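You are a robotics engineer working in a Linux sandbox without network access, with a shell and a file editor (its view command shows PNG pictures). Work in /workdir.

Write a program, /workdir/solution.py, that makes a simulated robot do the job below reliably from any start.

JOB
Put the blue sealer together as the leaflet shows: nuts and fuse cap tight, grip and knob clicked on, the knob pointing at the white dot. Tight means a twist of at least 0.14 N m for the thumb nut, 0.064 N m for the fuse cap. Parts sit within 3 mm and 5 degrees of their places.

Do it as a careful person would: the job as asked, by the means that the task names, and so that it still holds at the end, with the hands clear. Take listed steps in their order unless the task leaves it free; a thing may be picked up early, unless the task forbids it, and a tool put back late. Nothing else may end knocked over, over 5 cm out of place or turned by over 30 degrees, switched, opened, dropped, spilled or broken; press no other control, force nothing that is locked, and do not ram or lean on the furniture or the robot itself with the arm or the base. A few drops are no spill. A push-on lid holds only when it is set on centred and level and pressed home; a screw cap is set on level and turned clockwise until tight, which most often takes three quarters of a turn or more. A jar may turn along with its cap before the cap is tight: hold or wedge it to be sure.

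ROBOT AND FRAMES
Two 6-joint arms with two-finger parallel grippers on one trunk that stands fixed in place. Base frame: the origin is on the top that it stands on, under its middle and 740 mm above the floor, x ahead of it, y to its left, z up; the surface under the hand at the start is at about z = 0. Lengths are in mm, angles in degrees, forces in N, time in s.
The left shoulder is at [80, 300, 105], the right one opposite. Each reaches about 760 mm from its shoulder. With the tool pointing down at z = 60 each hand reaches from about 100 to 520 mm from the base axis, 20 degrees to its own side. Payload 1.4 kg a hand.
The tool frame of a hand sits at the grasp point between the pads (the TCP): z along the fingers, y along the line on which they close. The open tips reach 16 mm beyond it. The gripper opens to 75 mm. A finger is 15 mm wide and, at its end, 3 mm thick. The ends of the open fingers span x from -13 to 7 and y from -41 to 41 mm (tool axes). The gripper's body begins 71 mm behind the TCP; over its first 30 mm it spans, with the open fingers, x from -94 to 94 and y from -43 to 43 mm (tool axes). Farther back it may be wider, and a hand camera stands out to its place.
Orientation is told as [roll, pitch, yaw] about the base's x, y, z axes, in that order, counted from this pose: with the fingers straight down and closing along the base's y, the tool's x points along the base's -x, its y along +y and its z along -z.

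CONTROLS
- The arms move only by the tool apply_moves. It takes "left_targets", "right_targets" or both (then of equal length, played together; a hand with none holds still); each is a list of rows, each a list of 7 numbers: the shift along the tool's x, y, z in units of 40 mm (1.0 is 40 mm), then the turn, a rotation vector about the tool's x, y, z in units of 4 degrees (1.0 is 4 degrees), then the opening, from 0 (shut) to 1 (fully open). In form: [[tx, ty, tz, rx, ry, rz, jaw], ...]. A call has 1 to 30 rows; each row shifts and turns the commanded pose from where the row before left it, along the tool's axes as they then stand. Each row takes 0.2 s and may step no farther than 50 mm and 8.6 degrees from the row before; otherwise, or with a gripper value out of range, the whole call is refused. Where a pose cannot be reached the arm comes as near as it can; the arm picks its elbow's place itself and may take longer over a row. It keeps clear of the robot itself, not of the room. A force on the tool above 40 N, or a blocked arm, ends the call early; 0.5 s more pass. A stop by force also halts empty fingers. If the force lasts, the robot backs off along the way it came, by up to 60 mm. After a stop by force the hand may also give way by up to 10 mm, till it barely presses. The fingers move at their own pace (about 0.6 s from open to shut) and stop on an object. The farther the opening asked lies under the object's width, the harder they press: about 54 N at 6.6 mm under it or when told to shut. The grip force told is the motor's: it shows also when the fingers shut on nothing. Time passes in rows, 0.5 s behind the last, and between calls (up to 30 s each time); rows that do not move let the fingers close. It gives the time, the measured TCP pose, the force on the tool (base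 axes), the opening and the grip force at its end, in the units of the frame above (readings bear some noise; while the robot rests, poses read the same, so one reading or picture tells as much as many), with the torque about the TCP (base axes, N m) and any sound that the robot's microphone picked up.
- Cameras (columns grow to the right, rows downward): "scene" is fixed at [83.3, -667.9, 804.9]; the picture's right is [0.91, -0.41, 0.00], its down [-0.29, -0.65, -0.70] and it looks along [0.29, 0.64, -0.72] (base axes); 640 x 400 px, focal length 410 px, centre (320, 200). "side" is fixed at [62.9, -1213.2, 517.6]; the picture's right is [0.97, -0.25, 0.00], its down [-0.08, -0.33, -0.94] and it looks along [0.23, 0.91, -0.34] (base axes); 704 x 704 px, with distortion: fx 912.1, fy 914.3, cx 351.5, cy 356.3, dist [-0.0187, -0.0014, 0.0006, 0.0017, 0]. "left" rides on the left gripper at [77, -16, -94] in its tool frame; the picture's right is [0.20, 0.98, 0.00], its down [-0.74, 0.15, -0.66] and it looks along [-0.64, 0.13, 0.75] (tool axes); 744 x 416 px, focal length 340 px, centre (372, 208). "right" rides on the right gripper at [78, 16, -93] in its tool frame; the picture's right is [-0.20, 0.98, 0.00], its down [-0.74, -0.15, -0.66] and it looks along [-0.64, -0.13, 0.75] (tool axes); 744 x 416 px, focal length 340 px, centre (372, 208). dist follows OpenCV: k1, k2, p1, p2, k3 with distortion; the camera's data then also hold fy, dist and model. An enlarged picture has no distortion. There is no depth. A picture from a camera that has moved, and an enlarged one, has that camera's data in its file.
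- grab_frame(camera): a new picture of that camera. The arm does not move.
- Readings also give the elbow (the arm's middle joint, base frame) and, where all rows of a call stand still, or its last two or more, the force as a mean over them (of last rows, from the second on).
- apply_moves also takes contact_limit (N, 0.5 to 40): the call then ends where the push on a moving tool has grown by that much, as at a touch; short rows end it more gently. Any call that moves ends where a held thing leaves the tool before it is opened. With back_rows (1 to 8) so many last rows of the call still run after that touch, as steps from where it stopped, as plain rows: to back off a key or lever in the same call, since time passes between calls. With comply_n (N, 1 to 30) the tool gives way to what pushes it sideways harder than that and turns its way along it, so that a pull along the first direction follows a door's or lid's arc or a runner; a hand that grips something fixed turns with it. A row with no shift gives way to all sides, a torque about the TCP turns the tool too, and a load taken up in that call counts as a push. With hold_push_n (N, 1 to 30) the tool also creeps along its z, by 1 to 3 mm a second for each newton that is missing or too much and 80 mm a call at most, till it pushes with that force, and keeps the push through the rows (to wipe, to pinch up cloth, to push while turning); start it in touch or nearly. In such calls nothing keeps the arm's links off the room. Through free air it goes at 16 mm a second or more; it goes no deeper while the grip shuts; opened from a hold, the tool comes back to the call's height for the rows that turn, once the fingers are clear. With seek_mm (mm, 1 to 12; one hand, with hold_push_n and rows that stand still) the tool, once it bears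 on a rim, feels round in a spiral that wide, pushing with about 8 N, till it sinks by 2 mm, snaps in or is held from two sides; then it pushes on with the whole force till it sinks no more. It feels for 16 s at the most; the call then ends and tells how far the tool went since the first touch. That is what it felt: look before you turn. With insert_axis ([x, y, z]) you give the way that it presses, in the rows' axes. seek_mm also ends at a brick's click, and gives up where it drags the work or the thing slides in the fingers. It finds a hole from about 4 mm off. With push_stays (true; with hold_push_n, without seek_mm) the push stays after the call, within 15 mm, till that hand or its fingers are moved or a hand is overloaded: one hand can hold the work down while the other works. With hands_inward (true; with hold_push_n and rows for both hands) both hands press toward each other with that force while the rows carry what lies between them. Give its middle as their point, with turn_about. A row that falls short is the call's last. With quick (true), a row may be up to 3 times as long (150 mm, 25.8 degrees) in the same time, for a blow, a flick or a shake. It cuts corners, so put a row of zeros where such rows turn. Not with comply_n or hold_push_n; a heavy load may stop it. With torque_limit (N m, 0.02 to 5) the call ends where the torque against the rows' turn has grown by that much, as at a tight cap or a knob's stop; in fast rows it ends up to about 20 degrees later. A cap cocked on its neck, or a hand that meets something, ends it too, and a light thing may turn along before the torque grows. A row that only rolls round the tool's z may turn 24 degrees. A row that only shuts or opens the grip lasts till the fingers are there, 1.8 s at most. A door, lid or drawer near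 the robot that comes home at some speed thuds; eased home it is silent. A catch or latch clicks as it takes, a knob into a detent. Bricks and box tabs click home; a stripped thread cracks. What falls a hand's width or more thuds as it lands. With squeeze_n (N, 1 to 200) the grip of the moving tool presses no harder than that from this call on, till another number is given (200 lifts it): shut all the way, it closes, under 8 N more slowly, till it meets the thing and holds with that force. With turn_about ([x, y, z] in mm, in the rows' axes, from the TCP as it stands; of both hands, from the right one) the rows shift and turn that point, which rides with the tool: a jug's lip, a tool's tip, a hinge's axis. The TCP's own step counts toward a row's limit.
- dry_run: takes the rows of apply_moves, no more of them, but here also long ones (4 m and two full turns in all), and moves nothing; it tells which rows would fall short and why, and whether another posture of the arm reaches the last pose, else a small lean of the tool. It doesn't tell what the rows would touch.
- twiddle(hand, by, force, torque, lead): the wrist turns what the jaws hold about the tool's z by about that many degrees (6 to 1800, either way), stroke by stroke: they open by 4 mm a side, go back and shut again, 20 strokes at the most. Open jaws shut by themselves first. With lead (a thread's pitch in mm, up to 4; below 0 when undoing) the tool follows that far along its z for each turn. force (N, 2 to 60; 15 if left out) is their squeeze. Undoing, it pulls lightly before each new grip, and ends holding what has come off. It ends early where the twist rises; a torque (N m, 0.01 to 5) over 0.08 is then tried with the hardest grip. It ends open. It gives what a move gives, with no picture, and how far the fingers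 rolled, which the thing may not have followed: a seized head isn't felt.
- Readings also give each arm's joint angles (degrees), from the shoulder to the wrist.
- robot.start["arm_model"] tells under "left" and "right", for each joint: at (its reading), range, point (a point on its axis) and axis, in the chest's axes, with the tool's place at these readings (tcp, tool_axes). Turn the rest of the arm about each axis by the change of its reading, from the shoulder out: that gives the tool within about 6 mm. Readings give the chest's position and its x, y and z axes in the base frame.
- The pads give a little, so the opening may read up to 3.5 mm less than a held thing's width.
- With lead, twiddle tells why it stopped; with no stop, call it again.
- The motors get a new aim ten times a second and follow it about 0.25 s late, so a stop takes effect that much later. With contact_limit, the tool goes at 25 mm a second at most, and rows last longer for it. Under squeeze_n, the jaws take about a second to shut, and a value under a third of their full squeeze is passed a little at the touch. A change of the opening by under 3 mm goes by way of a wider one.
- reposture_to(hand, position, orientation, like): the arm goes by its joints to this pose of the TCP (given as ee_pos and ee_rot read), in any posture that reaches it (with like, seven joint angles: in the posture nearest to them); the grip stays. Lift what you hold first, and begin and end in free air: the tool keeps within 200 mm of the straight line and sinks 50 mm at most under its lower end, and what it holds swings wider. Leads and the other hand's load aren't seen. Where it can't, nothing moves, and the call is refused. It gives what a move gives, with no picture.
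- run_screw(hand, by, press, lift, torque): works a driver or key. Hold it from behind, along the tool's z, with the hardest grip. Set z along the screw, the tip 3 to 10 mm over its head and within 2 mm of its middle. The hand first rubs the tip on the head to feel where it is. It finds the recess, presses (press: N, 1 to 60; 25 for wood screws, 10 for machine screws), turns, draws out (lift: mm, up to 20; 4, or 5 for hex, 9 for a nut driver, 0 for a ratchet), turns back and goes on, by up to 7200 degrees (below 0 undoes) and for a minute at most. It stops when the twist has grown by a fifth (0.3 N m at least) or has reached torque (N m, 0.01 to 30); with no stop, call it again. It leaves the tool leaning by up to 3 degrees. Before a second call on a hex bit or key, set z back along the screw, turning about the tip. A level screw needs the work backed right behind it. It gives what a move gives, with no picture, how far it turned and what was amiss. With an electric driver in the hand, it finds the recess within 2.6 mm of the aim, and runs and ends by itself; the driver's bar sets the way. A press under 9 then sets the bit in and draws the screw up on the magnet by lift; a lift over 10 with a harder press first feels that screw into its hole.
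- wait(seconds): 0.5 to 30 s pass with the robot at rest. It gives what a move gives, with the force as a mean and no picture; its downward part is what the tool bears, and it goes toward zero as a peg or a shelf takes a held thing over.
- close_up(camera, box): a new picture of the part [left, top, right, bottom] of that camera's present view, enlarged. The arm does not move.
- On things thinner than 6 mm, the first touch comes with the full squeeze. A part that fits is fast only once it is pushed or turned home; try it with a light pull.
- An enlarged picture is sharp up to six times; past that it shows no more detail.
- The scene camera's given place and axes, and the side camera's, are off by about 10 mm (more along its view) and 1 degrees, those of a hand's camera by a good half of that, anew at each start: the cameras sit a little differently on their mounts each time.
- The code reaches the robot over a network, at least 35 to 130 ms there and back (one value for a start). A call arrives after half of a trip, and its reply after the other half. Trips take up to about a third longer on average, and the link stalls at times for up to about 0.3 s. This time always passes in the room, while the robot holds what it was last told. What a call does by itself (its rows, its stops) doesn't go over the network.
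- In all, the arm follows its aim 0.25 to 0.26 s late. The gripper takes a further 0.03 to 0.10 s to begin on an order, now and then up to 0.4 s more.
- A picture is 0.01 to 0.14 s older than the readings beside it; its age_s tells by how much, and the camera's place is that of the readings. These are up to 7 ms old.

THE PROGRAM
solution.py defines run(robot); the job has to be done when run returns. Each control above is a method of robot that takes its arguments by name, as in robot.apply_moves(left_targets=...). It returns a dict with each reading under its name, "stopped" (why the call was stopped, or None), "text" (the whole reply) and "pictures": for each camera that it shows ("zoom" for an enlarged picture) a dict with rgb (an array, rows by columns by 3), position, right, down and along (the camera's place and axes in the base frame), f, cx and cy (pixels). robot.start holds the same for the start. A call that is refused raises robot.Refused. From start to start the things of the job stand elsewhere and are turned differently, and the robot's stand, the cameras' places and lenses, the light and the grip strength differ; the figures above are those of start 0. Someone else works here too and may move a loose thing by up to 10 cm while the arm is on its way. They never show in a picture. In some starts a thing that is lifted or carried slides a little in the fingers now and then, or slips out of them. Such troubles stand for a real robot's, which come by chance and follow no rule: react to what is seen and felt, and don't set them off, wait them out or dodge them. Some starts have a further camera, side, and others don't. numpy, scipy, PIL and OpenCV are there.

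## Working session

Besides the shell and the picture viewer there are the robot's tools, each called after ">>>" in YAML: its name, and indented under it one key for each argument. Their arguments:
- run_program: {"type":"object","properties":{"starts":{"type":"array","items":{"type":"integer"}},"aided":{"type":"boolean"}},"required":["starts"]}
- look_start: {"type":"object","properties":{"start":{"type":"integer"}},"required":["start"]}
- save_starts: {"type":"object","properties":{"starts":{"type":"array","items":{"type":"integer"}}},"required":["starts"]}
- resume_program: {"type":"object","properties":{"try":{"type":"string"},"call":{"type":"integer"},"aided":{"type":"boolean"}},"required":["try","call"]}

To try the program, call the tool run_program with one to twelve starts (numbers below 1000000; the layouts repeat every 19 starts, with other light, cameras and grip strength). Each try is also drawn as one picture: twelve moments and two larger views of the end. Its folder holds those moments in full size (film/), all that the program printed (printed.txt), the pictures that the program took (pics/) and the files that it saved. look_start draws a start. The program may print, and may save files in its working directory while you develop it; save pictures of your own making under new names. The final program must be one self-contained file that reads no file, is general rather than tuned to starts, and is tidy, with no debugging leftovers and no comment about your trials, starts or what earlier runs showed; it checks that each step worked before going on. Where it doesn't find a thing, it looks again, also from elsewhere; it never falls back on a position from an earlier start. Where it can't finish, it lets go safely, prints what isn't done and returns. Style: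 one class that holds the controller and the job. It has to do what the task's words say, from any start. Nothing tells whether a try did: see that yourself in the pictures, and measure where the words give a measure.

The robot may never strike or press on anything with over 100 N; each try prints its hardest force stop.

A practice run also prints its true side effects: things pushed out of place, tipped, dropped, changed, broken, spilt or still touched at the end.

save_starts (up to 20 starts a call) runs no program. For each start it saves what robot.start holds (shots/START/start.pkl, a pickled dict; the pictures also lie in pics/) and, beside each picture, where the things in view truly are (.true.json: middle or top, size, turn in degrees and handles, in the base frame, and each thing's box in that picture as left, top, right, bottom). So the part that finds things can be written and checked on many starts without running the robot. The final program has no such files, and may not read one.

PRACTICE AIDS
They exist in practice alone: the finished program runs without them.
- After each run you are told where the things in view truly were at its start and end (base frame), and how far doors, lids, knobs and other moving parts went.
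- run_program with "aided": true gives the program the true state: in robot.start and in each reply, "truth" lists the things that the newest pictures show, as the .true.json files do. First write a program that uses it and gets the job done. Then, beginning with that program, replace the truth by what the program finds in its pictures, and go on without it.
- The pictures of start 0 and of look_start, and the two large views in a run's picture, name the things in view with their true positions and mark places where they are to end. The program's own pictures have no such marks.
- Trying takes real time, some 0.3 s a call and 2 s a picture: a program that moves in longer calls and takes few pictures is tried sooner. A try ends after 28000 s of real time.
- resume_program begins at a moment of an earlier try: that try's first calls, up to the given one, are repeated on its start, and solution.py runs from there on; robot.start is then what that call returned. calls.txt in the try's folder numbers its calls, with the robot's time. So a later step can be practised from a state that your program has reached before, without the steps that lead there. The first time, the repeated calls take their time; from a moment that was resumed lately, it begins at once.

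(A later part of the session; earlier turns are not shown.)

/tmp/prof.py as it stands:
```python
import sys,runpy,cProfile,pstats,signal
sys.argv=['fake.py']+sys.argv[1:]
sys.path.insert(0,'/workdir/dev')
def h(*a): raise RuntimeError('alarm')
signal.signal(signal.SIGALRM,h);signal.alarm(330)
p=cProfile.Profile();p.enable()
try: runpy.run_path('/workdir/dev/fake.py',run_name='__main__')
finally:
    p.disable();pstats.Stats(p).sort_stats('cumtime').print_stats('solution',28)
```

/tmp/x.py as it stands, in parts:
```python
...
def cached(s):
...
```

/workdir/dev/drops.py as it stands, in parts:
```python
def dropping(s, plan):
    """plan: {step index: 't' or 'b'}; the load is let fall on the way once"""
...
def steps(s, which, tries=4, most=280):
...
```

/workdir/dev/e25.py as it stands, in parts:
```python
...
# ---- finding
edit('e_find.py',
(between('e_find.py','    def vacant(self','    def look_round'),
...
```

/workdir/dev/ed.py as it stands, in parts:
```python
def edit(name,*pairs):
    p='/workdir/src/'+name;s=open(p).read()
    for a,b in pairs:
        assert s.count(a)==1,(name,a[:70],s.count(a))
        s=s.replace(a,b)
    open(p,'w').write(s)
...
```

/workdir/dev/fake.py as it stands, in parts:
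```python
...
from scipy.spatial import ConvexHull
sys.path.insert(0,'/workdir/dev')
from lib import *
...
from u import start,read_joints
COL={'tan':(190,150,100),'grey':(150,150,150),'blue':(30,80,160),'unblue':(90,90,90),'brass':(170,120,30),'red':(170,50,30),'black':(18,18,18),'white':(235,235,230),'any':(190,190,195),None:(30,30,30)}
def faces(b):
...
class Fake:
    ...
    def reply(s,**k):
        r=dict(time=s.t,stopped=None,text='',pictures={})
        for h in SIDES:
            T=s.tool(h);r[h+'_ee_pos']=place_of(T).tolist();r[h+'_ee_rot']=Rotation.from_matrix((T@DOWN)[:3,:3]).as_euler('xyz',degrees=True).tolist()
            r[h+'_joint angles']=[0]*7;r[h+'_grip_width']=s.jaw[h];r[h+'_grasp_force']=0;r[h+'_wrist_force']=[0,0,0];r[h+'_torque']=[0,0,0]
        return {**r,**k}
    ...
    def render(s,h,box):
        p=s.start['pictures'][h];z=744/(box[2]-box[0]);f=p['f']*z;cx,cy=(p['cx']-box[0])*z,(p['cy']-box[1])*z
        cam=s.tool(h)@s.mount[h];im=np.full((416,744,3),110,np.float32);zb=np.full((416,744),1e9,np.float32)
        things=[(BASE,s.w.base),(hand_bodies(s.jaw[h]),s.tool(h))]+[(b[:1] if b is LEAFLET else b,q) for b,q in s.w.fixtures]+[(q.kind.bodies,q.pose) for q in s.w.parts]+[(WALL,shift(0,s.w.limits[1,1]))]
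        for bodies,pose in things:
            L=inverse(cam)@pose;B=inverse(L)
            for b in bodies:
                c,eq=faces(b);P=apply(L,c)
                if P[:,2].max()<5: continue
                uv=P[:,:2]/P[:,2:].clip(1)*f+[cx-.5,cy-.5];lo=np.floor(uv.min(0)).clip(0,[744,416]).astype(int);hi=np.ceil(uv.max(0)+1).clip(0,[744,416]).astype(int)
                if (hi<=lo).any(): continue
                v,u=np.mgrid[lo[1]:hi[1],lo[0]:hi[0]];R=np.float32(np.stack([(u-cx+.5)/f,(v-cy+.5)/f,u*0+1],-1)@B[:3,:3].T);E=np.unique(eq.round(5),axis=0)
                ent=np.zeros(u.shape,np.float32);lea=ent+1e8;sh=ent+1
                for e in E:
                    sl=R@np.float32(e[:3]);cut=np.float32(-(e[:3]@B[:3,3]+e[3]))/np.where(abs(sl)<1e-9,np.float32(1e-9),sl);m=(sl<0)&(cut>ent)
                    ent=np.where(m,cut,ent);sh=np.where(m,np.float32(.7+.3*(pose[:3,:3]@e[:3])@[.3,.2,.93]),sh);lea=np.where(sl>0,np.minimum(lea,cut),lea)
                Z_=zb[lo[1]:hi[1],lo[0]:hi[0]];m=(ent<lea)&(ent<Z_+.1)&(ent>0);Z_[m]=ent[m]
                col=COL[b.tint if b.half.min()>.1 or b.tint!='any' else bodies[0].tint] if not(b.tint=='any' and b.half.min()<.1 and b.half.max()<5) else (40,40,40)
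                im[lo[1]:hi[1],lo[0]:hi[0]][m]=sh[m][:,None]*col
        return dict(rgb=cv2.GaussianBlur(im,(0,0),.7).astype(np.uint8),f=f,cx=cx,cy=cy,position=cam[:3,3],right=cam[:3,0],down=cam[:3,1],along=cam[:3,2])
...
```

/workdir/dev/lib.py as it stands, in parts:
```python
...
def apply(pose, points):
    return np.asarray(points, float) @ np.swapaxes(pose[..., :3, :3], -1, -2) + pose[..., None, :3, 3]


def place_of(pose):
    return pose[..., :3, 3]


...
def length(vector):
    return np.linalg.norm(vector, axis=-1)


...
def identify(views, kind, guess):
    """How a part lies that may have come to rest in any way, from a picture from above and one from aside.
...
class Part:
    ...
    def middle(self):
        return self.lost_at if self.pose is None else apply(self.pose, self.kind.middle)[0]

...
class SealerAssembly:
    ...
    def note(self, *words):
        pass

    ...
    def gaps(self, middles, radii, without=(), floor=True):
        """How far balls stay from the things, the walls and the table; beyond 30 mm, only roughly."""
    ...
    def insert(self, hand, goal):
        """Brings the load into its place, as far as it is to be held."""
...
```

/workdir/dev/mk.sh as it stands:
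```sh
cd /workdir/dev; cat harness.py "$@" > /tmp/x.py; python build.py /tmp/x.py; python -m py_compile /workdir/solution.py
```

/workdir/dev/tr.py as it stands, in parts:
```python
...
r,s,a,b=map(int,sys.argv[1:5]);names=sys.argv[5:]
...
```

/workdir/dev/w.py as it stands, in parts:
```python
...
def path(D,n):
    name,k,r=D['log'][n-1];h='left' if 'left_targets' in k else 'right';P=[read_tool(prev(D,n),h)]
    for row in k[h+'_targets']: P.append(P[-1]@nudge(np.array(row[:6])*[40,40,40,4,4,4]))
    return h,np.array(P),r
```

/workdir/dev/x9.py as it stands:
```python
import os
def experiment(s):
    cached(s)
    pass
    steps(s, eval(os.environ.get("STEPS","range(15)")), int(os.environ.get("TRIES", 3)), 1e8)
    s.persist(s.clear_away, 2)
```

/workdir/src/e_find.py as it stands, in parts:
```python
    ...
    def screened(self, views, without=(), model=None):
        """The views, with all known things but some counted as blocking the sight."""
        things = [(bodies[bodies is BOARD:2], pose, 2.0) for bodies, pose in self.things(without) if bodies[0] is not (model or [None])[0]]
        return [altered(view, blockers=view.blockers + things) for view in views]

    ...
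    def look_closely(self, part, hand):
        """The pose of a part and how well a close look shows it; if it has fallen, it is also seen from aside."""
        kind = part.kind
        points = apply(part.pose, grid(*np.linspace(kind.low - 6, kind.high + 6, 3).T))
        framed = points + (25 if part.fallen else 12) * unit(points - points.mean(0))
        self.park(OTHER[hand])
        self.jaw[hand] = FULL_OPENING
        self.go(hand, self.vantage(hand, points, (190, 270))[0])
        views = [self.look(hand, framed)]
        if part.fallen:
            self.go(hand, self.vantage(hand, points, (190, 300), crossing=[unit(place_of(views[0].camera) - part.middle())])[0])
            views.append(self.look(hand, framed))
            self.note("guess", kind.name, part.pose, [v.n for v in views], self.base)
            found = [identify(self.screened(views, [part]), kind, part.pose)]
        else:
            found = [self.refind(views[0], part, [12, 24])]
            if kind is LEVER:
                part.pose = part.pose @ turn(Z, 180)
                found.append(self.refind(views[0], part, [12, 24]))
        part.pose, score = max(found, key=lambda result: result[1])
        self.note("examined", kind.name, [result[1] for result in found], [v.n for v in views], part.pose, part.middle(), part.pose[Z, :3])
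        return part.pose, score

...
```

```bash
cd /workdir/dev; export OMP_NUM_THREADS=1; cat > /tmp/e.py <<'E'
import sys; sys.path.insert(0,'/workdir/dev')
from ed import *
edit('e_find.py',('''            found = [identify(self.screened(views, [part]), kind, part.pose)]
''','''            pose, score = identify(self.screened(views, [part]), kind, part.pose)
            afloat = self.gaps(apply(pose, kind.balls[:, :3]), kind.balls[:, 3], [part]).min() > 10
            found = [(pose, score / (1 + afloat))]
'''))
edit('../dev/fake.py',("'blue':(30,80,160)","'blue':(70,115,180)"),("'red':(170,50,30)","'red':(170,100,68)"),("'grey':(150,150,150)","'grey':(175,175,175)"),("3),110,np","3),75,np"))
E
python /tmp/e.py; sh mk.sh drops.py x9.py; (STEPS='[4,10,11,12,14]' DROPS='timer knob,fuse cap,palm grip' timeout 420 python -u fake.py 3 > /tmp/f3.txt 2>&1 &) ; STEPS='[2,3,9,12,13]' DROPS='thumb nut,fuse,hinge pin' timeout 420 python -u fake.py 5 > /tmp/f5.txt 2>&1; sleep 20; cat /tmp/f3.txt /tmp/f5.txt
```

```text
== strip cover True 58 9
FAKE drop timer knob [-1.  0.  0.] [295.  32.  14.]
Setback: the timer knob slipped out of the left hand
FAKE drop thumb nut [-1.  0.  0.] [315.  53.  11.]
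Setback: the thumb nut slipped out of the left hand
== thumb nut True 102 40
== thumb nut True 168 10
== fuse True 200 9
== pressure arm True 233 21
FAKE drop hinge pin [1. 0. 0.] [182. 251.  15.]
Setback: the hinge pin slipped out of the left hand
Setback: the hinge pin could not be taken in a way that suits its place
== hinge pin True 538 106
sim 544 cpu 189 real 190 {'apply_moves': 6, 'reposture_to': 0, 'grab_frame': 10, 'close_up': 10} calls 491
```

```bash
cd /workdir/dev; export OMP_NUM_THREADS=1; sed -i 's/alarm(330)/alarm(150)/; s/    p.disable().*/    pass/' /tmp/prof.py; STEPS='[4,10]' DROPS='timer knob' timeout 450 python -u /tmp/prof.py 3 2>&1 | cut -c1-150 | tail -3; python n.py 0 3 | cut -c1-200 | grep -v guess | sed -n 28,70p;  python n.py 0 5 pin | cut -c1-200 | grep -E "plan|setback|drag|examined|checked"
```

```text
RuntimeError: alarm
== timer knob None 229 131
sim 233 cpu 148 real 149 {'apply_moves': 4, 'reposture_to': 0, 'grab_frame': 5, 'close_up': 5} calls 179
78 87 setback Setback('the timer knob slipped out of the left hand')
85 94 inspect timer knob 0.13 [-0.2  1.6 -1.1  0.4  0.4 -7.7] [0.13, 0.03]
94 107 examined timer knob [0.19] [437.2 168.8  67.4] [-1.  -0.  -0.2]
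94 107 checked timer knob 0.59 0.32 0.01 [440.3 165.   64.1] [437.2 168.8  67.4]
98 113 examined timer knob [0.39] [417.1 190.6  77. ] [-1. -0. -0.]
98 113 checked timer knob 0.54 0.44 0.0 [427.4 192.   64.1] [417.1 190.6  77. ]
102 123 examined timer knob [0.18] [425.2 190.   59.7] [-1.  -0.   0.2]
102 123 checked timer knob 0.5 0.28 0.0 [416.6 191.2  78.1] [425.2 190.   59.7]
110 131 examined timer knob [0.17] [441.  163.3  71.4] [-0.  -0.1  1. ]
110 131 checked timer knob 0.62 0.32 0.0 [460.3 164.2  64.1] [441.  163.3  71.4]
114 137 examined timer knob [0.14] [336.  359.2  96.8] [-1.   0.  -0.1]
114 137 checked timer knob 0.54 0.28 0.0 [339.7 357.6  78.1] [336.  359.2  96.8]
118 141 examined timer knob [0.02] [378.2 225.3  87.2] [ 0.1 -0.  -1. ]
118 141 checked timer knob 0.51 0.18 0.0 [385.1 216.3  64.1] [378.2 225.3  87.2]
130 157 examined timer knob [0.29] [440.8 171.7  69.1] [-1.   0.   0.1]
130 157 checked timer knob 0.58 0.39 0.0 [438.7 163.4  78.1] [440.8 171.7  69.1]
134 165 examined timer knob [0.19] [374.5 386.8  50.4] [-1. -0.  0.]
134 165 checked timer knob 0.52 0.3 0.02 [372.9 401.   64.2] [374.5 386.8  50.4]
138 170 examined timer knob [0.32] [380.3 438.8  39.2] [-1. -0.  0.]
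138 170 checked timer knob 0.48 0.37 0.0 [366.5 429.4  64.2] [380.3 438.8  39.2]
162 207 examined timer knob [0.84] [287.8  37.3  14.2] [-1.  0.  0.]
162 207 checked timer knob 0.49 0.84 0.0 [288.8  32.    8.5] [287.8  37.3  14.2]
166 213 examined timer knob [0.17] [397.9 199.5  76.2] [-1. -0. -0.]
166 213 checked timer knob 0.46 0.27 0.0 [384.  211.5  78.2] [397.9 199.5  76.2]
170 220 examined timer knob [0.24] [439.3 186.2  94.9] [-0.1 -0.1 -1. ]
170 220 checked timer knob 0.44 0.31 0.0 [437.3 184.7  78.2] [439.3 186.2  94.9]
178 229 done timer knob
260 237 examined hinge pin [0.97] [143.9 248.7   6.7] [-0.1  0.   1. ]
260 237 plan hinge pin left 8.4 False False 0.97 False
269 248 setback Setback('the hinge pin slipped out of the left hand')
281 262 examined hinge pin [0.97] [182.3 250.9  32. ] [1. 0. 0.]
281 262 checked hinge pin 0.72 0.97 0.0 [170.1 271.1   6.7] [182.3 250.9  32. ]
285 267 examined hinge pin [0.97] [182.3 250.9  32. ] [1. 0. 0.]
285 267 drag hinge pin [182.3 250.9  32. ] [ 50.8 -21.    0. ]
301 288 examined hinge pin [0.98] [182.3 250.9  32. ] [1. 0. 0.]
301 288 drag hinge pin [182.3 250.9  32. ] [ 50.8 -21.    0. ]
317 314 examined hinge pin [0.98] [182.3 250.9  32. ] [1. 0. 0.]
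317 314 plan hinge pin left 11.03 False False 0.87 True
338 347 examined hinge pin [0.95] [303.9 318.8  32. ] [1. 0. 0.]
338 347 plan hinge pin left 23.83 False False 0.87 True
359 374 examined hinge pin [0.97] [163.8 381.6  32. ] [1. 0. 0.]
359 374 plan hinge pin left 14.58 False False 0.85 True
380 408 examined hinge pin [0.97] [149.4 182.9  32. ] [1. 0. 0.]
380 408 plan hinge pin left 11.23 False False 0.87 True
402 443 examined hinge pin [0.98] [140.7  10.7  32. ] [1. 0. 0.]
402 443 plan hinge pin right 10.96 False False 0.87 True
419 471 setback Setback('the hinge pin could not be taken in a way that suits its place')
424 480 examined hinge pin [0.97] [298.2 -17.7   6.7] [-0.1  0.   1. ]
424 480 plan hinge pin left 3.86 True False 0.97 False
```

```bash
cd /workdir/dev; export OMP_NUM_THREADS=1; cat > x10.py <<'E'
DROPS = {0: {2: 't', 3: 't', 10: 't'}, 2: {9: 't', 11: 't', 10: 'b'}, 3: {2: 'b', 3: 'b', 11: 'b'}, 5: {13: 't', 14: 't'}, 8: {2: 't', 9: 'b', 10: 't'},
         12: {14: 'b', 13: 'b'}, 13: {10: 't', 11: 't', 2: 't'}, 16: {14: 't'}}
def experiment(s):
    cached(s)
    if s.number in DROPS:
        plan = dict(DROPS[s.number]); dropping(s, plan); screw = s.screw
        s.screw = lambda part, goal: (_ for _ in ()).throw(StopIteration)
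        install = s.install
        def f(kind, goal):
            try: install(kind, goal)
            except StopIteration:
                part = min((p for p in s.parts if p.kind is kind and p.pose is not None), key=lambda p: length(p.middle() - place_of(s.base @ goal)))
                s.parts.remove(part)
        s.install = f
        which = set(plan) | ({4, 12, 13} if 13 in plan or 14 in plan else set())
        steps(s, sorted(which), 3, 300)
    else:
        print('survey', round(s.reply['time']), [(p.kind.name.split()[-1], round(float(p.score), 2)) for p in s.parts if p.score < 0.65], s.board is not None)
        s.note('surveyed', [(p.kind.name, p.middle()) for p in s.parts])
        steps(s, [4, 12, 13, 14] if s.base[1, 3] > 100 else [4, 9, 11, 12, 13, 14], 3)
E
sh mk.sh drops.py x10.py; rm -rf src_025; cp -r ../src src_025; cat tr.py v.py sb.py
```

```text
from n import *
r,s,a,b=map(int,sys.argv[1:5]);names=sys.argv[5:]
D=get(r,s)
last={}
ns={}
for n in D['notes']:
    if n[2] not in KINDS and n[2] not in('arrive','base'): ns.setdefault(n[0],[]).append(n)
for i,(name,k,rep) in enumerate(D['log'],1):
    if not a<=i<=b: continue
    ch=''
    for t in rep.get('truth') or []:
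        if any(x in t['name'] for x in names):
            key=(tuple(t['centre']),t.get('yaw'),t.get('tilt'))
            if key not in last.setdefault(t['name'],set()): ch+=f" {t['name'].split()[-1]}{[round(c) for c in t['centre']]}y{t.get('yaw'):.0f}t{t.get('tilt',0):.0f}";last[t['name']].add(key)
    if name=='apply_moves':
        h='left' if 'left_targets' in k else 'right'
        print(i,h[0],len(k[h+'_targets']),round(rep['time']),np.round(rep[h+'_ee_pos']),np.round(rep[h+'_ee_rot']),np.round(rep[h+'_wrist_force']),rep[h+'_grip_width'],rep.get('heard') or '',(rep['stopped'] or '')[:70],[x for x in rep if 'reach' in x or 'leant' in x] or '',ch)
    elif ch: print(i,name,ch)
    for n in ns.get(i,[]):
        print('      >',*[(round(float(x),2) if isinstance(x,float) else [round(float(y),2) for y in x] if isinstance(x,list) else x) for x in n[2:] if not(isinstance(x,np.ndarray) and x.ndim>1 or isinstance(x,list) and isinstance(x[0],int) or x is None)])
from t4 import *
# last truth of every part, in the base frame, against its goal
def alltruth(D): return [(k+1,r['truth']) for k,(_,_,r) in enumerate(D['log']) if r.get('truth')]
def final(D,upto=1e9):
    T=[t for t in alltruth(D) if t[0]<=upto];out=[]
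    for kind,goal in STEPS:
        best=None
        for n,things in T[::-1]:
            b=[t for t in things if t['name']=='sealer base']
            if not b: continue
            B=shift(*b[0]['centre'][:2])@turn(Z,b[0]['yaw'])@shift(-20,24,50)
            want=apply(goal,kind.middle)[0]
            c=[(apply(inverse(B),t['centre'])[0]-want,t) for t in things if t['name']==kind.name]
            c=[x for x in c if length(x[0])<24]
            if c: d,t=min(c,key=lambda x:length(x[0]));best=(n,d,t,b[0]);break
        if best:
            n,d,t,b=best;yaw=(t['yaw']-b['yaw']-yaw_of(goal)+(kind.period or 1)/2)%(kind.period or 1)-(kind.period or 1)/2
            out.append(f"{kind.name.split()[-1]}[{d[0]:.1f},{d[1]:.1f},{d[2]:.1f}]"+(f"y{yaw:.0f}" if kind.period and abs(yaw)>1 else '')+(f"t{t['tilt']}" if t['tilt']>1 else ''))
        else: out.append(kind.name.split()[-1]+'?')
    return out
if __name__=='__main__':
    for d in runs(int(sys.argv[1])):
        if sys.argv[2:] and str(sno(d)) not in sys.argv[2:]: continue
        D=pickle.load(open(d+'/dev.pkl','rb'));print(sno(d),*final(D))
from n import *
# setbacks with call numbers, per start
for d in runs(int(sys.argv[1])):
    if sys.argv[2:] and str(sno(d)) not in sys.argv[2:]: continue
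    D=pickle.load(open(d+'/dev.pkl','rb'));out=[];i=0;last=None
    for n in D['notes']:
        if n[2]=='done': i+=1
        if n[2]=='setback':
            w=n[3][9:-2].replace('the ','').replace(' arm was stopped','').replace('does not','!').replace(' was not ',' !').replace(' is not where it was',' moved')[:44]
            out.append(f"{n[0]}" if w==last else f"| {i}:{w} {n[0]}");last=w
    print(sno(d),' '.join(out[:40]))
```

>>> run_program:
  starts: [0,2,3,5,8,12,13,16,38,43,44,66]
  aided: true

```text
start 0: the program ran to its end; ended at 88 s after 51 calls; force stops 0; side effects: none; picture: runs/025_start0/film.png
truly, at the start (base frame, mm): sealer base middle [333.0, 37.0, 45.0], turned -91.0 degrees; insulating bar middle [208.0, 308.0, 7.0], turned -57.0 degrees; heating element middle [378.0, 318.0, 18.0], turned -91.0 degrees; strip cover middle [542.0, 327.0, 8.0], turned -136.0 degrees; clamp strip middle [582.0, -291.0, 4.0], turned -111.0 degrees; clamp strip middle [474.0, -270.0, 4.0], turned 87.0 degrees; fuse middle [314.0, 379.0, 24.0], turned 89.0 degrees; pressure arm middle [117.0, 42.0, 23.0], turned -91.0 degrees; hinge pin middle [204.0, 144.0, 7.0], turned 135.0 degrees; thumb nut middle [259.0, -174.0, 9.0], turned -91.0 degrees; thumb nut middle [176.0, -105.0, 9.0], turned 105.0 degrees; thumb nut middle [450.0, -107.0, 9.0], turned 159.0 degrees; thumb nut middle [422.0, -195.0, 9.0], turned -112.0 degrees; fuse cap middle [232.0, -365.0, 11.0], turned -101.0 degrees; timer knob middle [421.0, -273.0, 9.0], turned -80.0 degrees; palm grip middle [245.0, -238.0, 13.0], turned 89.0 degrees
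truly, at the end (base frame, mm): sealer base middle [333.0, 37.0, 45.0], turned -91.0 degrees; insulating bar middle [208.0, 308.0, 7.0], turned -57.0 degrees; heating element middle [378.0, 318.0, 18.0], turned -91.0 degrees; strip cover middle [542.0, 327.0, 8.0], turned -136.0 degrees; clamp strip middle [582.0, -291.0, 4.0], turned -111.0 degrees; clamp strip middle [474.0, -270.0, 4.0], turned 87.0 degrees; fuse middle [314.0, 379.0, 24.0], turned 89.0 degrees; pressure arm middle [117.0, 42.0, 23.0], turned -91.0 degrees; hinge pin middle [204.0, 144.0, 7.0], turned 135.0 degrees; thumb nut middle [259.0, -174.0, 9.0], turned -91.0 degrees; thumb nut middle [176.0, -105.0, 9.0], turned 105.0 degrees; thumb nut middle [450.0, -107.0, 9.0], turned 159.0 degrees; thumb nut middle [362.0, -160.0, 9.0], turned -121.0 degrees; fuse cap middle [232.0, -365.0, 11.0], turned -101.0 degrees; timer knob middle [408.0, -184.0, 9.0], turned -74.0 degrees; palm grip middle [245.0, -238.0, 13.0], turned 89.0 degrees
o many indices for array: array is 1-dimensional, but 2 were indexed
== thumb nut None 50 8
Setback: the timer knob slipped out of the right hand
Traceback (most recent call last):
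  File "solution.py", line 2538, in steps
    try: ok = s.persist(lambda: (s.install(kind, goal), s.set_done(s.done + [s.step])), tries)
              ~~~~~~~~~^^^^^^^^^^^^^^^^^^^^^^^^^^^^^^^^^^^^^^^^^^^^^^^^^^^^^^^^^^^^^^^^^^^^^^^
  File "solution.py", line 2423, in persist
    action()
    ~~~~~~^^
  File "solution.py", line 2538, in <lambda>
    try: ok = s.persist(lambda: (s.install(kind, goal), s.set_done(s.done + [s.step])), tries)
                                 ~~~~~~~~~^^^^^^^^^^^^
  File "solution.py", line 2553, in f
    try: install(kind, goal)
         ~~~~~~~^^^^^^^^^^^^
  File "solution.py", line 2360, in install
    part, hand = self.set_in(kind, place, part)
                 ~~~~~~~~~~~^^^^^^^^^^^^^^^^^^^
  File "solution.py", line 2332, in set_in
    hand, end = self.fetch(kind, goal, part)
                ~~~~~~~~~~^^^^^^^^^^^^^^^^^^
  File "solution.py", line 2070, in fetch
    parts = self.locate(kind) if part is None or part.pose is None else [part]
            ~~~~~~~~~~~^^^^^^
  File "solution.py", line 1609, in locate
    finds += self.finds_of(views, kind, area, any(part.fallen for part in missing), moved)
             ~~~~~~~~~~~~~^^^^^^^^^^^^^^^^^^^^^^^^^^^^^^^^^^^^^^^^^^^^^^^^^^^^^^^^^^^^^^^^
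  File "solution.py", line 1443, in finds_of
    return [Find(kind, pose, apply(pose, kind.middle)[0], score, doubt(pose), fallen, score > 0.85)
                                                                 ~~~~~^^^^^^
  File "solution.py", line 1441, in doubt
    return 0.15 * min(self.doubts(kind, pose), 2) + next_door + (self.familiar(kind, pose) if moved else 0)
                                                                 ~~~~~~~~~~~~~^^^^^^^^^^^^
  File "solution.py", line 1415, in familiar
    views = best_views(self.survey_views, kind.bodies, pose, 2)
  File "solution.py", line 515, in best_views
    worth = np.array([in_sight(view, points).mean() ** 3 * view.focal for view in views]) * unit(sights)[:, 2] / length(sights).clip(200)
                                                                                            ~~~~~~~~~~~~^^^^^^
IndexError: too many indices for array: array is 1-dimensional, but 2 were indexed
== timer knob None 88 9
sim 88 cpu 29 real 146 {'apply_moves': 64, 'reposture_to': 1, 'close_up': 5, 'grab_frame': 7} calls 51

start 2: the program ran to its end; ended at 121 s after 67 calls; force stops 0; side effects: none; picture: runs/025_start2/film.png
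truly, at the start (base frame, mm): sealer base middle [370.0, 42.0, 45.0], turned -97.0 degrees; insulating bar middle [119.0, 36.0, 7.0], turned 68.0 degrees; heating element middle [396.0, 312.0, 18.0], turned -94.0 degrees; strip cover middle [559.0, 311.0, 8.0], turned -13.0 degrees; clamp strip middle [407.0, -263.0, 4.0], turned -91.0 degrees; clamp strip middle [522.0, -276.0, 4.0], turned -21.0 degrees; fuse middle [336.0, 377.0, 24.0], turned 86.0 degrees; pressure arm middle [236.0, 53.0, 23.0], turned -91.0 degrees; hinge pin middle [534.0, 222.0, 8.0], turned -98.0 degrees; thumb nut middle [160.0, -88.0, 9.0], turned 57.0 degrees; thumb nut middle [311.0, -198.0, 9.0], turned -15.0 degrees; thumb nut middle [420.0, -151.0, 9.0], turned -134.0 degrees; thumb nut middle [244.0, -132.0, 9.0], turned 107.0 degrees; fuse cap middle [309.0, -264.0, 11.0], turned 58.0 degrees; timer knob middle [325.0, -317.0, 9.0], turned 101.0 degrees; palm grip middle [252.0, -275.0, 13.0], turned 87.0 degrees
truly, at the end (base frame, mm): sealer base middle [370.0, 42.0, 45.0], turned -97.0 degrees; insulating bar middle [119.0, 36.0, 7.0], turned 68.0 degrees; heating element middle [396.0, 313.0, 18.0], turned -94.0 degrees; strip cover middle [559.0, 311.0, 8.0], turned -13.0 degrees; clamp strip middle [407.0, -263.0, 4.0], turned -92.0 degrees; clamp strip middle [522.0, -276.0, 4.0], turned -21.0 degrees; pressure arm middle [236.0, 53.0, 23.0], turned -91.0 degrees; thumb nut middle [311.0, -198.0, 9.0], turned -15.0 degrees; thumb nut middle [420.0, -151.0, 9.0], turned -134.0 degrees; thumb nut middle [244.0, -132.0, 9.0], turned 107.0 degrees; fuse cap middle [371.0, -252.0, 10.0], turned 104.0 degrees; timer knob middle [307.0, 8.0, 59.0], turned -107.0 degrees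; palm grip middle [252.0, -275.0, 13.0], turned 87.0 degrees; parts board middle [361.0, 316.0, 12.0], turned -94.0 degrees; sealer leaflet middle [585.0, 8.0, 133.0], turned -86.0 degrees; black divider middle [353.0, -467.0, 20.0], turned -90.0 degrees
o many indices for array: array is 1-dimensional, but 2 were indexed
== timer knob None 73 16
Setback: the fuse cap slipped out of the right hand
Traceback (most recent call last):
  File "solution.py", line 2538, in steps
    try: ok = s.persist(lambda: (s.install(kind, goal), s.set_done(s.done + [s.step])), tries)
              ~~~~~~~~~^^^^^^^^^^^^^^^^^^^^^^^^^^^^^^^^^^^^^^^^^^^^^^^^^^^^^^^^^^^^^^^^^^^^^^^
  File "solution.py", line 2423, in persist
    action()
    ~~~~~~^^
  File "solution.py", line 2538, in <lambda>
    try: ok = s.persist(lambda: (s.install(kind, goal), s.set_done(s.done + [s.step])), tries)
                                 ~~~~~~~~~^^^^^^^^^^^^
  File "solution.py", line 2553, in f
    try: install(kind, goal)
         ~~~~~~~^^^^^^^^^^^^
  File "solution.py", line 2360, in install
    part, hand = self.set_in(kind, place, part)
                 ~~~~~~~~~~~^^^^^^^^^^^^^^^^^^^
  File "solution.py", line 2332, in set_in
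    hand, end = self.fetch(kind, goal, part)
                ~~~~~~~~~~^^^^^^^^^^^^^^^^^^
  File "solution.py", line 2070, in fetch
    parts = self.locate(kind) if part is None or part.pose is None else [part]
            ~~~~~~~~~~~^^^^^^
  File "solution.py", line 1609, in locate
    finds += self.finds_of(views, kind, area, any(part.fallen for part in missing), moved)
             ~~~~~~~~~~~~~^^^^^^^^^^^^^^^^^^^^^^^^^^^^^^^^^^^^^^^^^^^^^^^^^^^^^^^^^^^^^^^^
  File "solution.py", line 1443, in finds_of
    return [Find(kind, pose, apply(pose, kind.middle)[0], score, doubt(pose), fallen, score > 0.85)
                                                                 ~~~~~^^^^^^
  File "solution.py", line 1441, in doubt
    return 0.15 * min(self.doubts(kind, pose), 2) + next_door + (self.familiar(kind, pose) if moved else 0)
                                                                 ~~~~~~~~~~~~~^^^^^^^^^^^^
  File "solution.py", line 1415, in familiar
    views = best_views(self.survey_views, kind.bodies, pose, 2)
  File "solution.py", line 515, in best_views
    worth = np.array([in_sight(view, points).mean() ** 3 * view.focal for view in views]) * unit(sights)[:, 2] / length(sights).clip(200)
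                                                                                            ~~~~~~~~~~~~^^^^^^
IndexError: too many indices for array: array is 1-dimensional, but 2 were indexed
== fuse cap None 121 7
sim 121 cpu 32 real 200 {'apply_moves': 89, 'reposture_to': 1, 'close_up': 7, 'grab_frame': 8} calls 67

start 3: the program ran to its end; ended at 112 s after 60 calls; force stops 0; side effects: none; picture: runs/025_start3/film.png
truly, at the start (base frame, mm): sealer base middle [412.0, 316.0, 45.0], turned -88.0 degrees; insulating bar middle [118.0, 454.0, 7.0], turned -104.0 degrees; heating element middle [308.0, 614.0, 18.0], turned -89.0 degrees; strip cover middle [446.0, 581.0, 8.0], turned 91.0 degrees; clamp strip middle [555.0, 6.0, 4.0], turned 175.0 degrees; clamp strip middle [458.0, 24.0, 4.0], turned -85.0 degrees; fuse middle [241.0, 673.0, 24.0], turned 91.0 degrees; pressure arm middle [265.0, 296.0, 23.0], turned -95.0 degrees; hinge pin middle [533.0, 644.0, 7.0], turned -10.0 degrees; thumb nut middle [124.0, 197.0, 9.0], turned -95.0 degrees; thumb nut middle [388.0, 20.0, 9.0], turned 76.0 degrees; thumb nut middle [302.0, 121.0, 9.0], turned 101.0 degrees; thumb nut middle [294.0, 33.0, 9.0], turned 70.0 degrees; fuse cap middle [187.0, 14.0, 11.0], turned -59.0 degrees; timer knob middle [333.0, -18.0, 9.0], turned 7.0 degrees; palm grip middle [98.0, 102.0, 13.0], turned -27.0 degrees
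truly, at the end (base frame, mm): sealer base middle [412.0, 316.0, 45.0], turned -88.0 degrees; insulating bar middle [118.0, 454.0, 7.0], turned -104.0 degrees; heating element middle [308.0, 614.0, 18.0], turned -89.0 degrees; strip cover middle [446.0, 581.0, 8.0], turned 91.0 degrees; clamp strip middle [555.0, 6.0, 4.0], turned 175.0 degrees; clamp strip middle [458.0, 24.0, 4.0], turned -85.0 degrees; fuse middle [241.0, 673.0, 24.0], turned 91.0 degrees; pressure arm middle [265.0, 296.0, 23.0], turned -95.0 degrees; hinge pin middle [533.0, 644.0, 7.0], turned -10.0 degrees; thumb nut middle [124.0, 197.0, 9.0], turned -95.0 degrees; thumb nut middle [388.0, 20.0, 9.0], turned 76.0 degrees; thumb nut middle [302.0, 121.0, 9.0], turned 101.0 degrees; thumb nut middle [453.0, 227.0, 60.0], turned 78.0 degrees; fuse cap middle [352.0, 402.0, 60.0], turned 63.0 degrees; timer knob middle [333.0, -18.0, 9.0], turned 7.0 degrees; palm grip middle [98.0, 102.0, 13.0], turned -27.0 degrees
oo many indices for array: array is 1-dimensional, but 2 were indexed
== thumb nut None 56 10
Setback: the fuse cap slipped out of the left hand
Traceback (most recent call last):
  File "solution.py", line 2538, in steps
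    try: ok = s.persist(lambda: (s.install(kind, goal), s.set_done(s.done + [s.step])), tries)
              ~~~~~~~~~^^^^^^^^^^^^^^^^^^^^^^^^^^^^^^^^^^^^^^^^^^^^^^^^^^^^^^^^^^^^^^^^^^^^^^^
  File "solution.py", line 2423, in persist
    action()
    ~~~~~~^^
  File "solution.py", line 2538, in <lambda>
    try: ok = s.persist(lambda: (s.install(kind, goal), s.set_done(s.done + [s.step])), tries)
                                 ~~~~~~~~~^^^^^^^^^^^^
  File "solution.py", line 2553, in f
    try: install(kind, goal)
         ~~~~~~~^^^^^^^^^^^^
  File "solution.py", line 2360, in install
    part, hand = self.set_in(kind, place, part)
                 ~~~~~~~~~~~^^^^^^^^^^^^^^^^^^^
  File "solution.py", line 2332, in set_in
    hand, end = self.fetch(kind, goal, part)
                ~~~~~~~~~~^^^^^^^^^^^^^^^^^^
  File "solution.py", line 2070, in fetch
    parts = self.locate(kind) if part is None or part.pose is None else [part]
            ~~~~~~~~~~~^^^^^^
  File "solution.py", line 1609, in locate
    finds += self.finds_of(views, kind, area, any(part.fallen for part in missing), moved)
             ~~~~~~~~~~~~~^^^^^^^^^^^^^^^^^^^^^^^^^^^^^^^^^^^^^^^^^^^^^^^^^^^^^^^^^^^^^^^^
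  File "solution.py", line 1443, in finds_of
    return [Find(kind, pose, apply(pose, kind.middle)[0], score, doubt(pose), fallen, score > 0.85)
                                                                 ~~~~~^^^^^^
  File "solution.py", line 1441, in doubt
    return 0.15 * min(self.doubts(kind, pose), 2) + next_door + (self.familiar(kind, pose) if moved else 0)
                                                                 ~~~~~~~~~~~~~^^^^^^^^^^^^
  File "solution.py", line 1415, in familiar
    views = best_views(self.survey_views, kind.bodies, pose, 2)
  File "solution.py", line 515, in best_views
    worth = np.array([in_sight(view, points).mean() ** 3 * view.focal for view in views]) * unit(sights)[:, 2] / length(sights).clip(200)
                                                                                            ~~~~~~~~~~~~^^^^^^
IndexError: too many indices for array: array is 1-dimensional, but 2 were indexed
== fuse cap None 112 11
sim 112 cpu 39 real 196 {'apply_moves': 80, 'reposture_to': 1, 'close_up': 6, 'grab_frame': 8} calls 60

start 5: the program ran to its end; ended at 316 s after 229 calls; force stops 0; side effects: none; picture: runs/025_start5/film.png
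truly, at the start (base frame, mm): sealer base middle [409.0, 231.0, 45.0], turned -90.0 degrees; insulating bar middle [60.0, 463.0, 7.0], turned -107.0 degrees; heating element middle [392.0, 503.0, 18.0], turned -93.0 degrees; strip cover middle [574.0, 512.0, 8.0], turned 54.0 degrees; clamp strip middle [403.0, -23.0, 4.0], turned -89.0 degrees; clamp strip middle [553.0, -106.0, 4.0], turned 29.0 degrees; pressure arm middle [220.0, 190.0, 23.0], turned -91.0 degrees; hinge pin middle [143.0, 248.0, 7.0], turned 125.0 degrees; thumb nut middle [284.0, 72.0, 9.0], turned 107.0 degrees; thumb nut middle [293.0, -29.0, 9.0], turned 70.0 degrees; thumb nut middle [327.0, 49.0, 9.0], turned -178.0 degrees; thumb nut middle [267.0, 122.0, 9.0], turned -127.0 degrees; fuse cap middle [173.0, -74.0, 11.0], turned 77.0 degrees; timer knob middle [381.0, -129.0, 9.0], turned -2.0 degrees; palm grip middle [228.0, -15.0, 13.0], turned -63.0 degrees; black divider middle [393.0, -267.0, 20.0], turned -90.0 degrees
truly, at the end (base frame, mm): sealer base middle [409.0, 231.0, 45.0], turned -90.0 degrees; insulating bar middle [60.0, 463.0, 7.0], turned -107.0 degrees; heating element middle [392.0, 503.0, 18.0], turned -93.0 degrees; strip cover middle [433.0, 251.0, 58.0], turned -90.0 degrees; clamp strip middle [403.0, -23.0, 4.0], turned -89.0 degrees; clamp strip middle [553.0, -106.0, 4.0], turned 29.0 degrees; fuse middle [330.0, 566.0, 24.0], turned 87.0 degrees; pressure arm middle [434.0, 238.0, 90.0], turned -90.0 degrees; hinge pin middle [326.0, 347.0, 7.0], turned -9.0 degrees; thumb nut middle [284.0, 72.0, 9.0], turned 107.0 degrees; thumb nut middle [293.0, -29.0, 9.0], turned 70.0 degrees; thumb nut middle [327.0, 49.0, 9.0], turned -178.0 degrees;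 thumb nut middle [267.0, 122.0, 9.0], turned -127.0 degrees; fuse cap middle [173.0, -74.0, 11.0], turned 77.0 degrees; timer knob middle [381.0, -129.0, 9.0], turned -2.0 degrees; palm grip middle [391.0, 64.0, 13.0], turned 83.0 degrees
 indices for array: array is 1-dimensional, but 2 were indexed
== hinge pin None 248 19
Setback: the palm grip slipped out of the left hand
Traceback (most recent call last):
  File "solution.py", line 2538, in steps
    try: ok = s.persist(lambda: (s.install(kind, goal), s.set_done(s.done + [s.step])), tries)
              ~~~~~~~~~^^^^^^^^^^^^^^^^^^^^^^^^^^^^^^^^^^^^^^^^^^^^^^^^^^^^^^^^^^^^^^^^^^^^^^^
  File "solution.py", line 2423, in persist
    action()
    ~~~~~~^^
  File "solution.py", line 2538, in <lambda>
    try: ok = s.persist(lambda: (s.install(kind, goal), s.set_done(s.done + [s.step])), tries)
                                 ~~~~~~~~~^^^^^^^^^^^^
  File "solution.py", line 2553, in f
    try: install(kind, goal)
         ~~~~~~~^^^^^^^^^^^^
  File "solution.py", line 2360, in install
    part, hand = self.set_in(kind, place, part)
                 ~~~~~~~~~~~^^^^^^^^^^^^^^^^^^^
  File "solution.py", line 2332, in set_in
    hand, end = self.fetch(kind, goal, part)
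                ~~~~~~~~~~^^^^^^^^^^^^^^^^^^
  File "solution.py", line 2070, in fetch
    parts = self.locate(kind) if part is None or part.pose is None else [part]
            ~~~~~~~~~~~^^^^^^
  File "solution.py", line 1609, in locate
    finds += self.finds_of(views, kind, area, any(part.fallen for part in missing), moved)
             ~~~~~~~~~~~~~^^^^^^^^^^^^^^^^^^^^^^^^^^^^^^^^^^^^^^^^^^^^^^^^^^^^^^^^^^^^^^^^
  File "solution.py", line 1443, in finds_of
    return [Find(kind, pose, apply(pose, kind.middle)[0], score, doubt(pose), fallen, score > 0.85)
                                                                 ~~~~~^^^^^^
  File "solution.py", line 1441, in doubt
    return 0.15 * min(self.doubts(kind, pose), 2) + next_door + (self.familiar(kind, pose) if moved else 0)
                                                                 ~~~~~~~~~~~~~^^^^^^^^^^^^
  File "solution.py", line 1415, in familiar
    views = best_views(self.survey_views, kind.bodies, pose, 2)
  File "solution.py", line 515, in best_views
    worth = np.array([in_sight(view, points).mean() ** 3 * view.focal for view in views]) * unit(sights)[:, 2] / length(sights).clip(200)
                                                                                            ~~~~~~~~~~~~^^^^^^
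IndexError: too many indices for array: array is 1-dimensional, but 2 were indexed
== palm grip None 316 15
sim 316 cpu 64 real 496 {'apply_moves': 269, 'reposture_to': 4, 'close_up': 56, 'grab_frame': 58} calls 228

start 8: the program ran to its end; ended at 147 s after 74 calls; force stops 0; side effects: none; picture: runs/025_start8/film.png
truly, at the start (base frame, mm): sealer base middle [404.0, 235.0, 45.0], turned -93.0 degrees; insulating bar middle [150.0, 476.0, 7.0], turned 59.0 degrees; heating element middle [405.0, 511.0, 18.0], turned -89.0 degrees; strip cover middle [524.0, 559.0, 8.0], turned 116.0 degrees; clamp strip middle [168.0, 113.0, 4.0], turned 74.0 degrees; clamp strip middle [560.0, -91.0, 4.0], turned -131.0 degrees; fuse middle [339.0, 570.0, 24.0], turned 91.0 degrees; pressure arm middle [244.0, 340.0, 23.0], turned 97.0 degrees; hinge pin middle [325.0, 450.0, 16.0], turned 2.0 degrees; thumb nut middle [289.0, 136.0, 9.0], turned -133.0 degrees; thumb nut middle [348.0, -85.0, 9.0], turned 83.0 degrees; thumb nut middle [278.0, -1.0, 9.0], turned 155.0 degrees; thumb nut middle [434.0, -37.0, 9.0], turned -32.0 degrees; fuse cap middle [304.0, -119.0, 11.0], turned -163.0 degrees; timer knob middle [400.0, -132.0, 9.0], turned 110.0 degrees; palm grip middle [165.0, -15.0, 13.0], turned -175.0 degrees
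truly, at the end (base frame, mm): sealer base middle [404.0, 235.0, 45.0], turned -93.0 degrees; insulating bar middle [150.0, 476.0, 7.0], turned 59.0 degrees; heating element middle [404.0, 511.0, 18.0], turned -89.0 degrees; strip cover middle [524.0, 559.0, 8.0], turned 116.0 degrees; clamp strip middle [166.0, 114.0, 4.0], turned 77.0 degrees; clamp strip middle [560.0, -91.0, 4.0], turned -131.0 degrees; fuse middle [355.0, 323.0, 66.0], turned 39.0 degrees; pressure arm middle [244.0, 340.0, 23.0], turned 97.0 degrees; hinge pin middle [324.0, 450.0, 17.0], turned 2.0 degrees; thumb nut middle [197.0, 160.0, 13.0], turned -104.0 degrees; thumb nut middle [348.0, -85.0, 9.0], turned 83.0 degrees; thumb nut middle [278.0, -1.0, 9.0], turned 155.0 degrees; thumb nut middle [434.0, -37.0, 9.0], turned -32.0 degrees; fuse cap middle [304.0, -119.0, 11.0], turned -163.0 degrees; timer knob middle [476.0, -171.0, 9.0], turned 104.0 degrees; palm grip middle [165.0, -15.0, 13.0], turned -175.0 degrees
^
IndexError: too many indices for array: array is 1-dimensional, but 2 were indexed
== fuse None 98 9
Setback: the timer knob was not caught
Traceback (most recent call last):
  File "solution.py", line 2538, in steps
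    try: ok = s.persist(lambda: (s.install(kind, goal), s.set_done(s.done + [s.step])), tries)
              ~~~~~~~~~^^^^^^^^^^^^^^^^^^^^^^^^^^^^^^^^^^^^^^^^^^^^^^^^^^^^^^^^^^^^^^^^^^^^^^^
  File "solution.py", line 2423, in persist
    action()
    ~~~~~~^^
  File "solution.py", line 2538, in <lambda>
    try: ok = s.persist(lambda: (s.install(kind, goal), s.set_done(s.done + [s.step])), tries)
                                 ~~~~~~~~~^^^^^^^^^^^^
  File "solution.py", line 2553, in f
    try: install(kind, goal)
         ~~~~~~~^^^^^^^^^^^^
  File "solution.py", line 2360, in install
    part, hand = self.set_in(kind, place, part)
                 ~~~~~~~~~~~^^^^^^^^^^^^^^^^^^^
  File "solution.py", line 2332, in set_in
    hand, end = self.fetch(kind, goal, part)
                ~~~~~~~~~~^^^^^^^^^^^^^^^^^^
  File "solution.py", line 2070, in fetch
    parts = self.locate(kind) if part is None or part.pose is None else [part]
            ~~~~~~~~~~~^^^^^^
  File "solution.py", line 1609, in locate
    finds += self.finds_of(views, kind, area, any(part.fallen for part in missing), moved)
             ~~~~~~~~~~~~~^^^^^^^^^^^^^^^^^^^^^^^^^^^^^^^^^^^^^^^^^^^^^^^^^^^^^^^^^^^^^^^^
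  File "solution.py", line 1443, in finds_of
    return [Find(kind, pose, apply(pose, kind.middle)[0], score, doubt(pose), fallen, score > 0.85)
                                                                 ~~~~~^^^^^^
  File "solution.py", line 1441, in doubt
    return 0.15 * min(self.doubts(kind, pose), 2) + next_door + (self.familiar(kind, pose) if moved else 0)
                                                                 ~~~~~~~~~~~~~^^^^^^^^^^^^
  File "solution.py", line 1415, in familiar
    views = best_views(self.survey_views, kind.bodies, pose, 2)
  File "solution.py", line 515, in best_views
    worth = np.array([in_sight(view, points).mean() ** 3 * view.focal for view in views]) * unit(sights)[:, 2] / length(sights).clip(200)
                                                                                            ~~~~~~~~~~~~^^^^^^
IndexError: too many indices for array: array is 1-dimensional, but 2 were indexed
== timer knob None 147 11
sim 147 cpu 47 real 228 {'apply_moves': 98, 'reposture_to': 1, 'close_up': 8, 'grab_frame': 11} calls 74

start 12: the program ran to its end; ended at 326 s after 242 calls; force stops 0; side effects: none; picture: runs/025_start12/film.png
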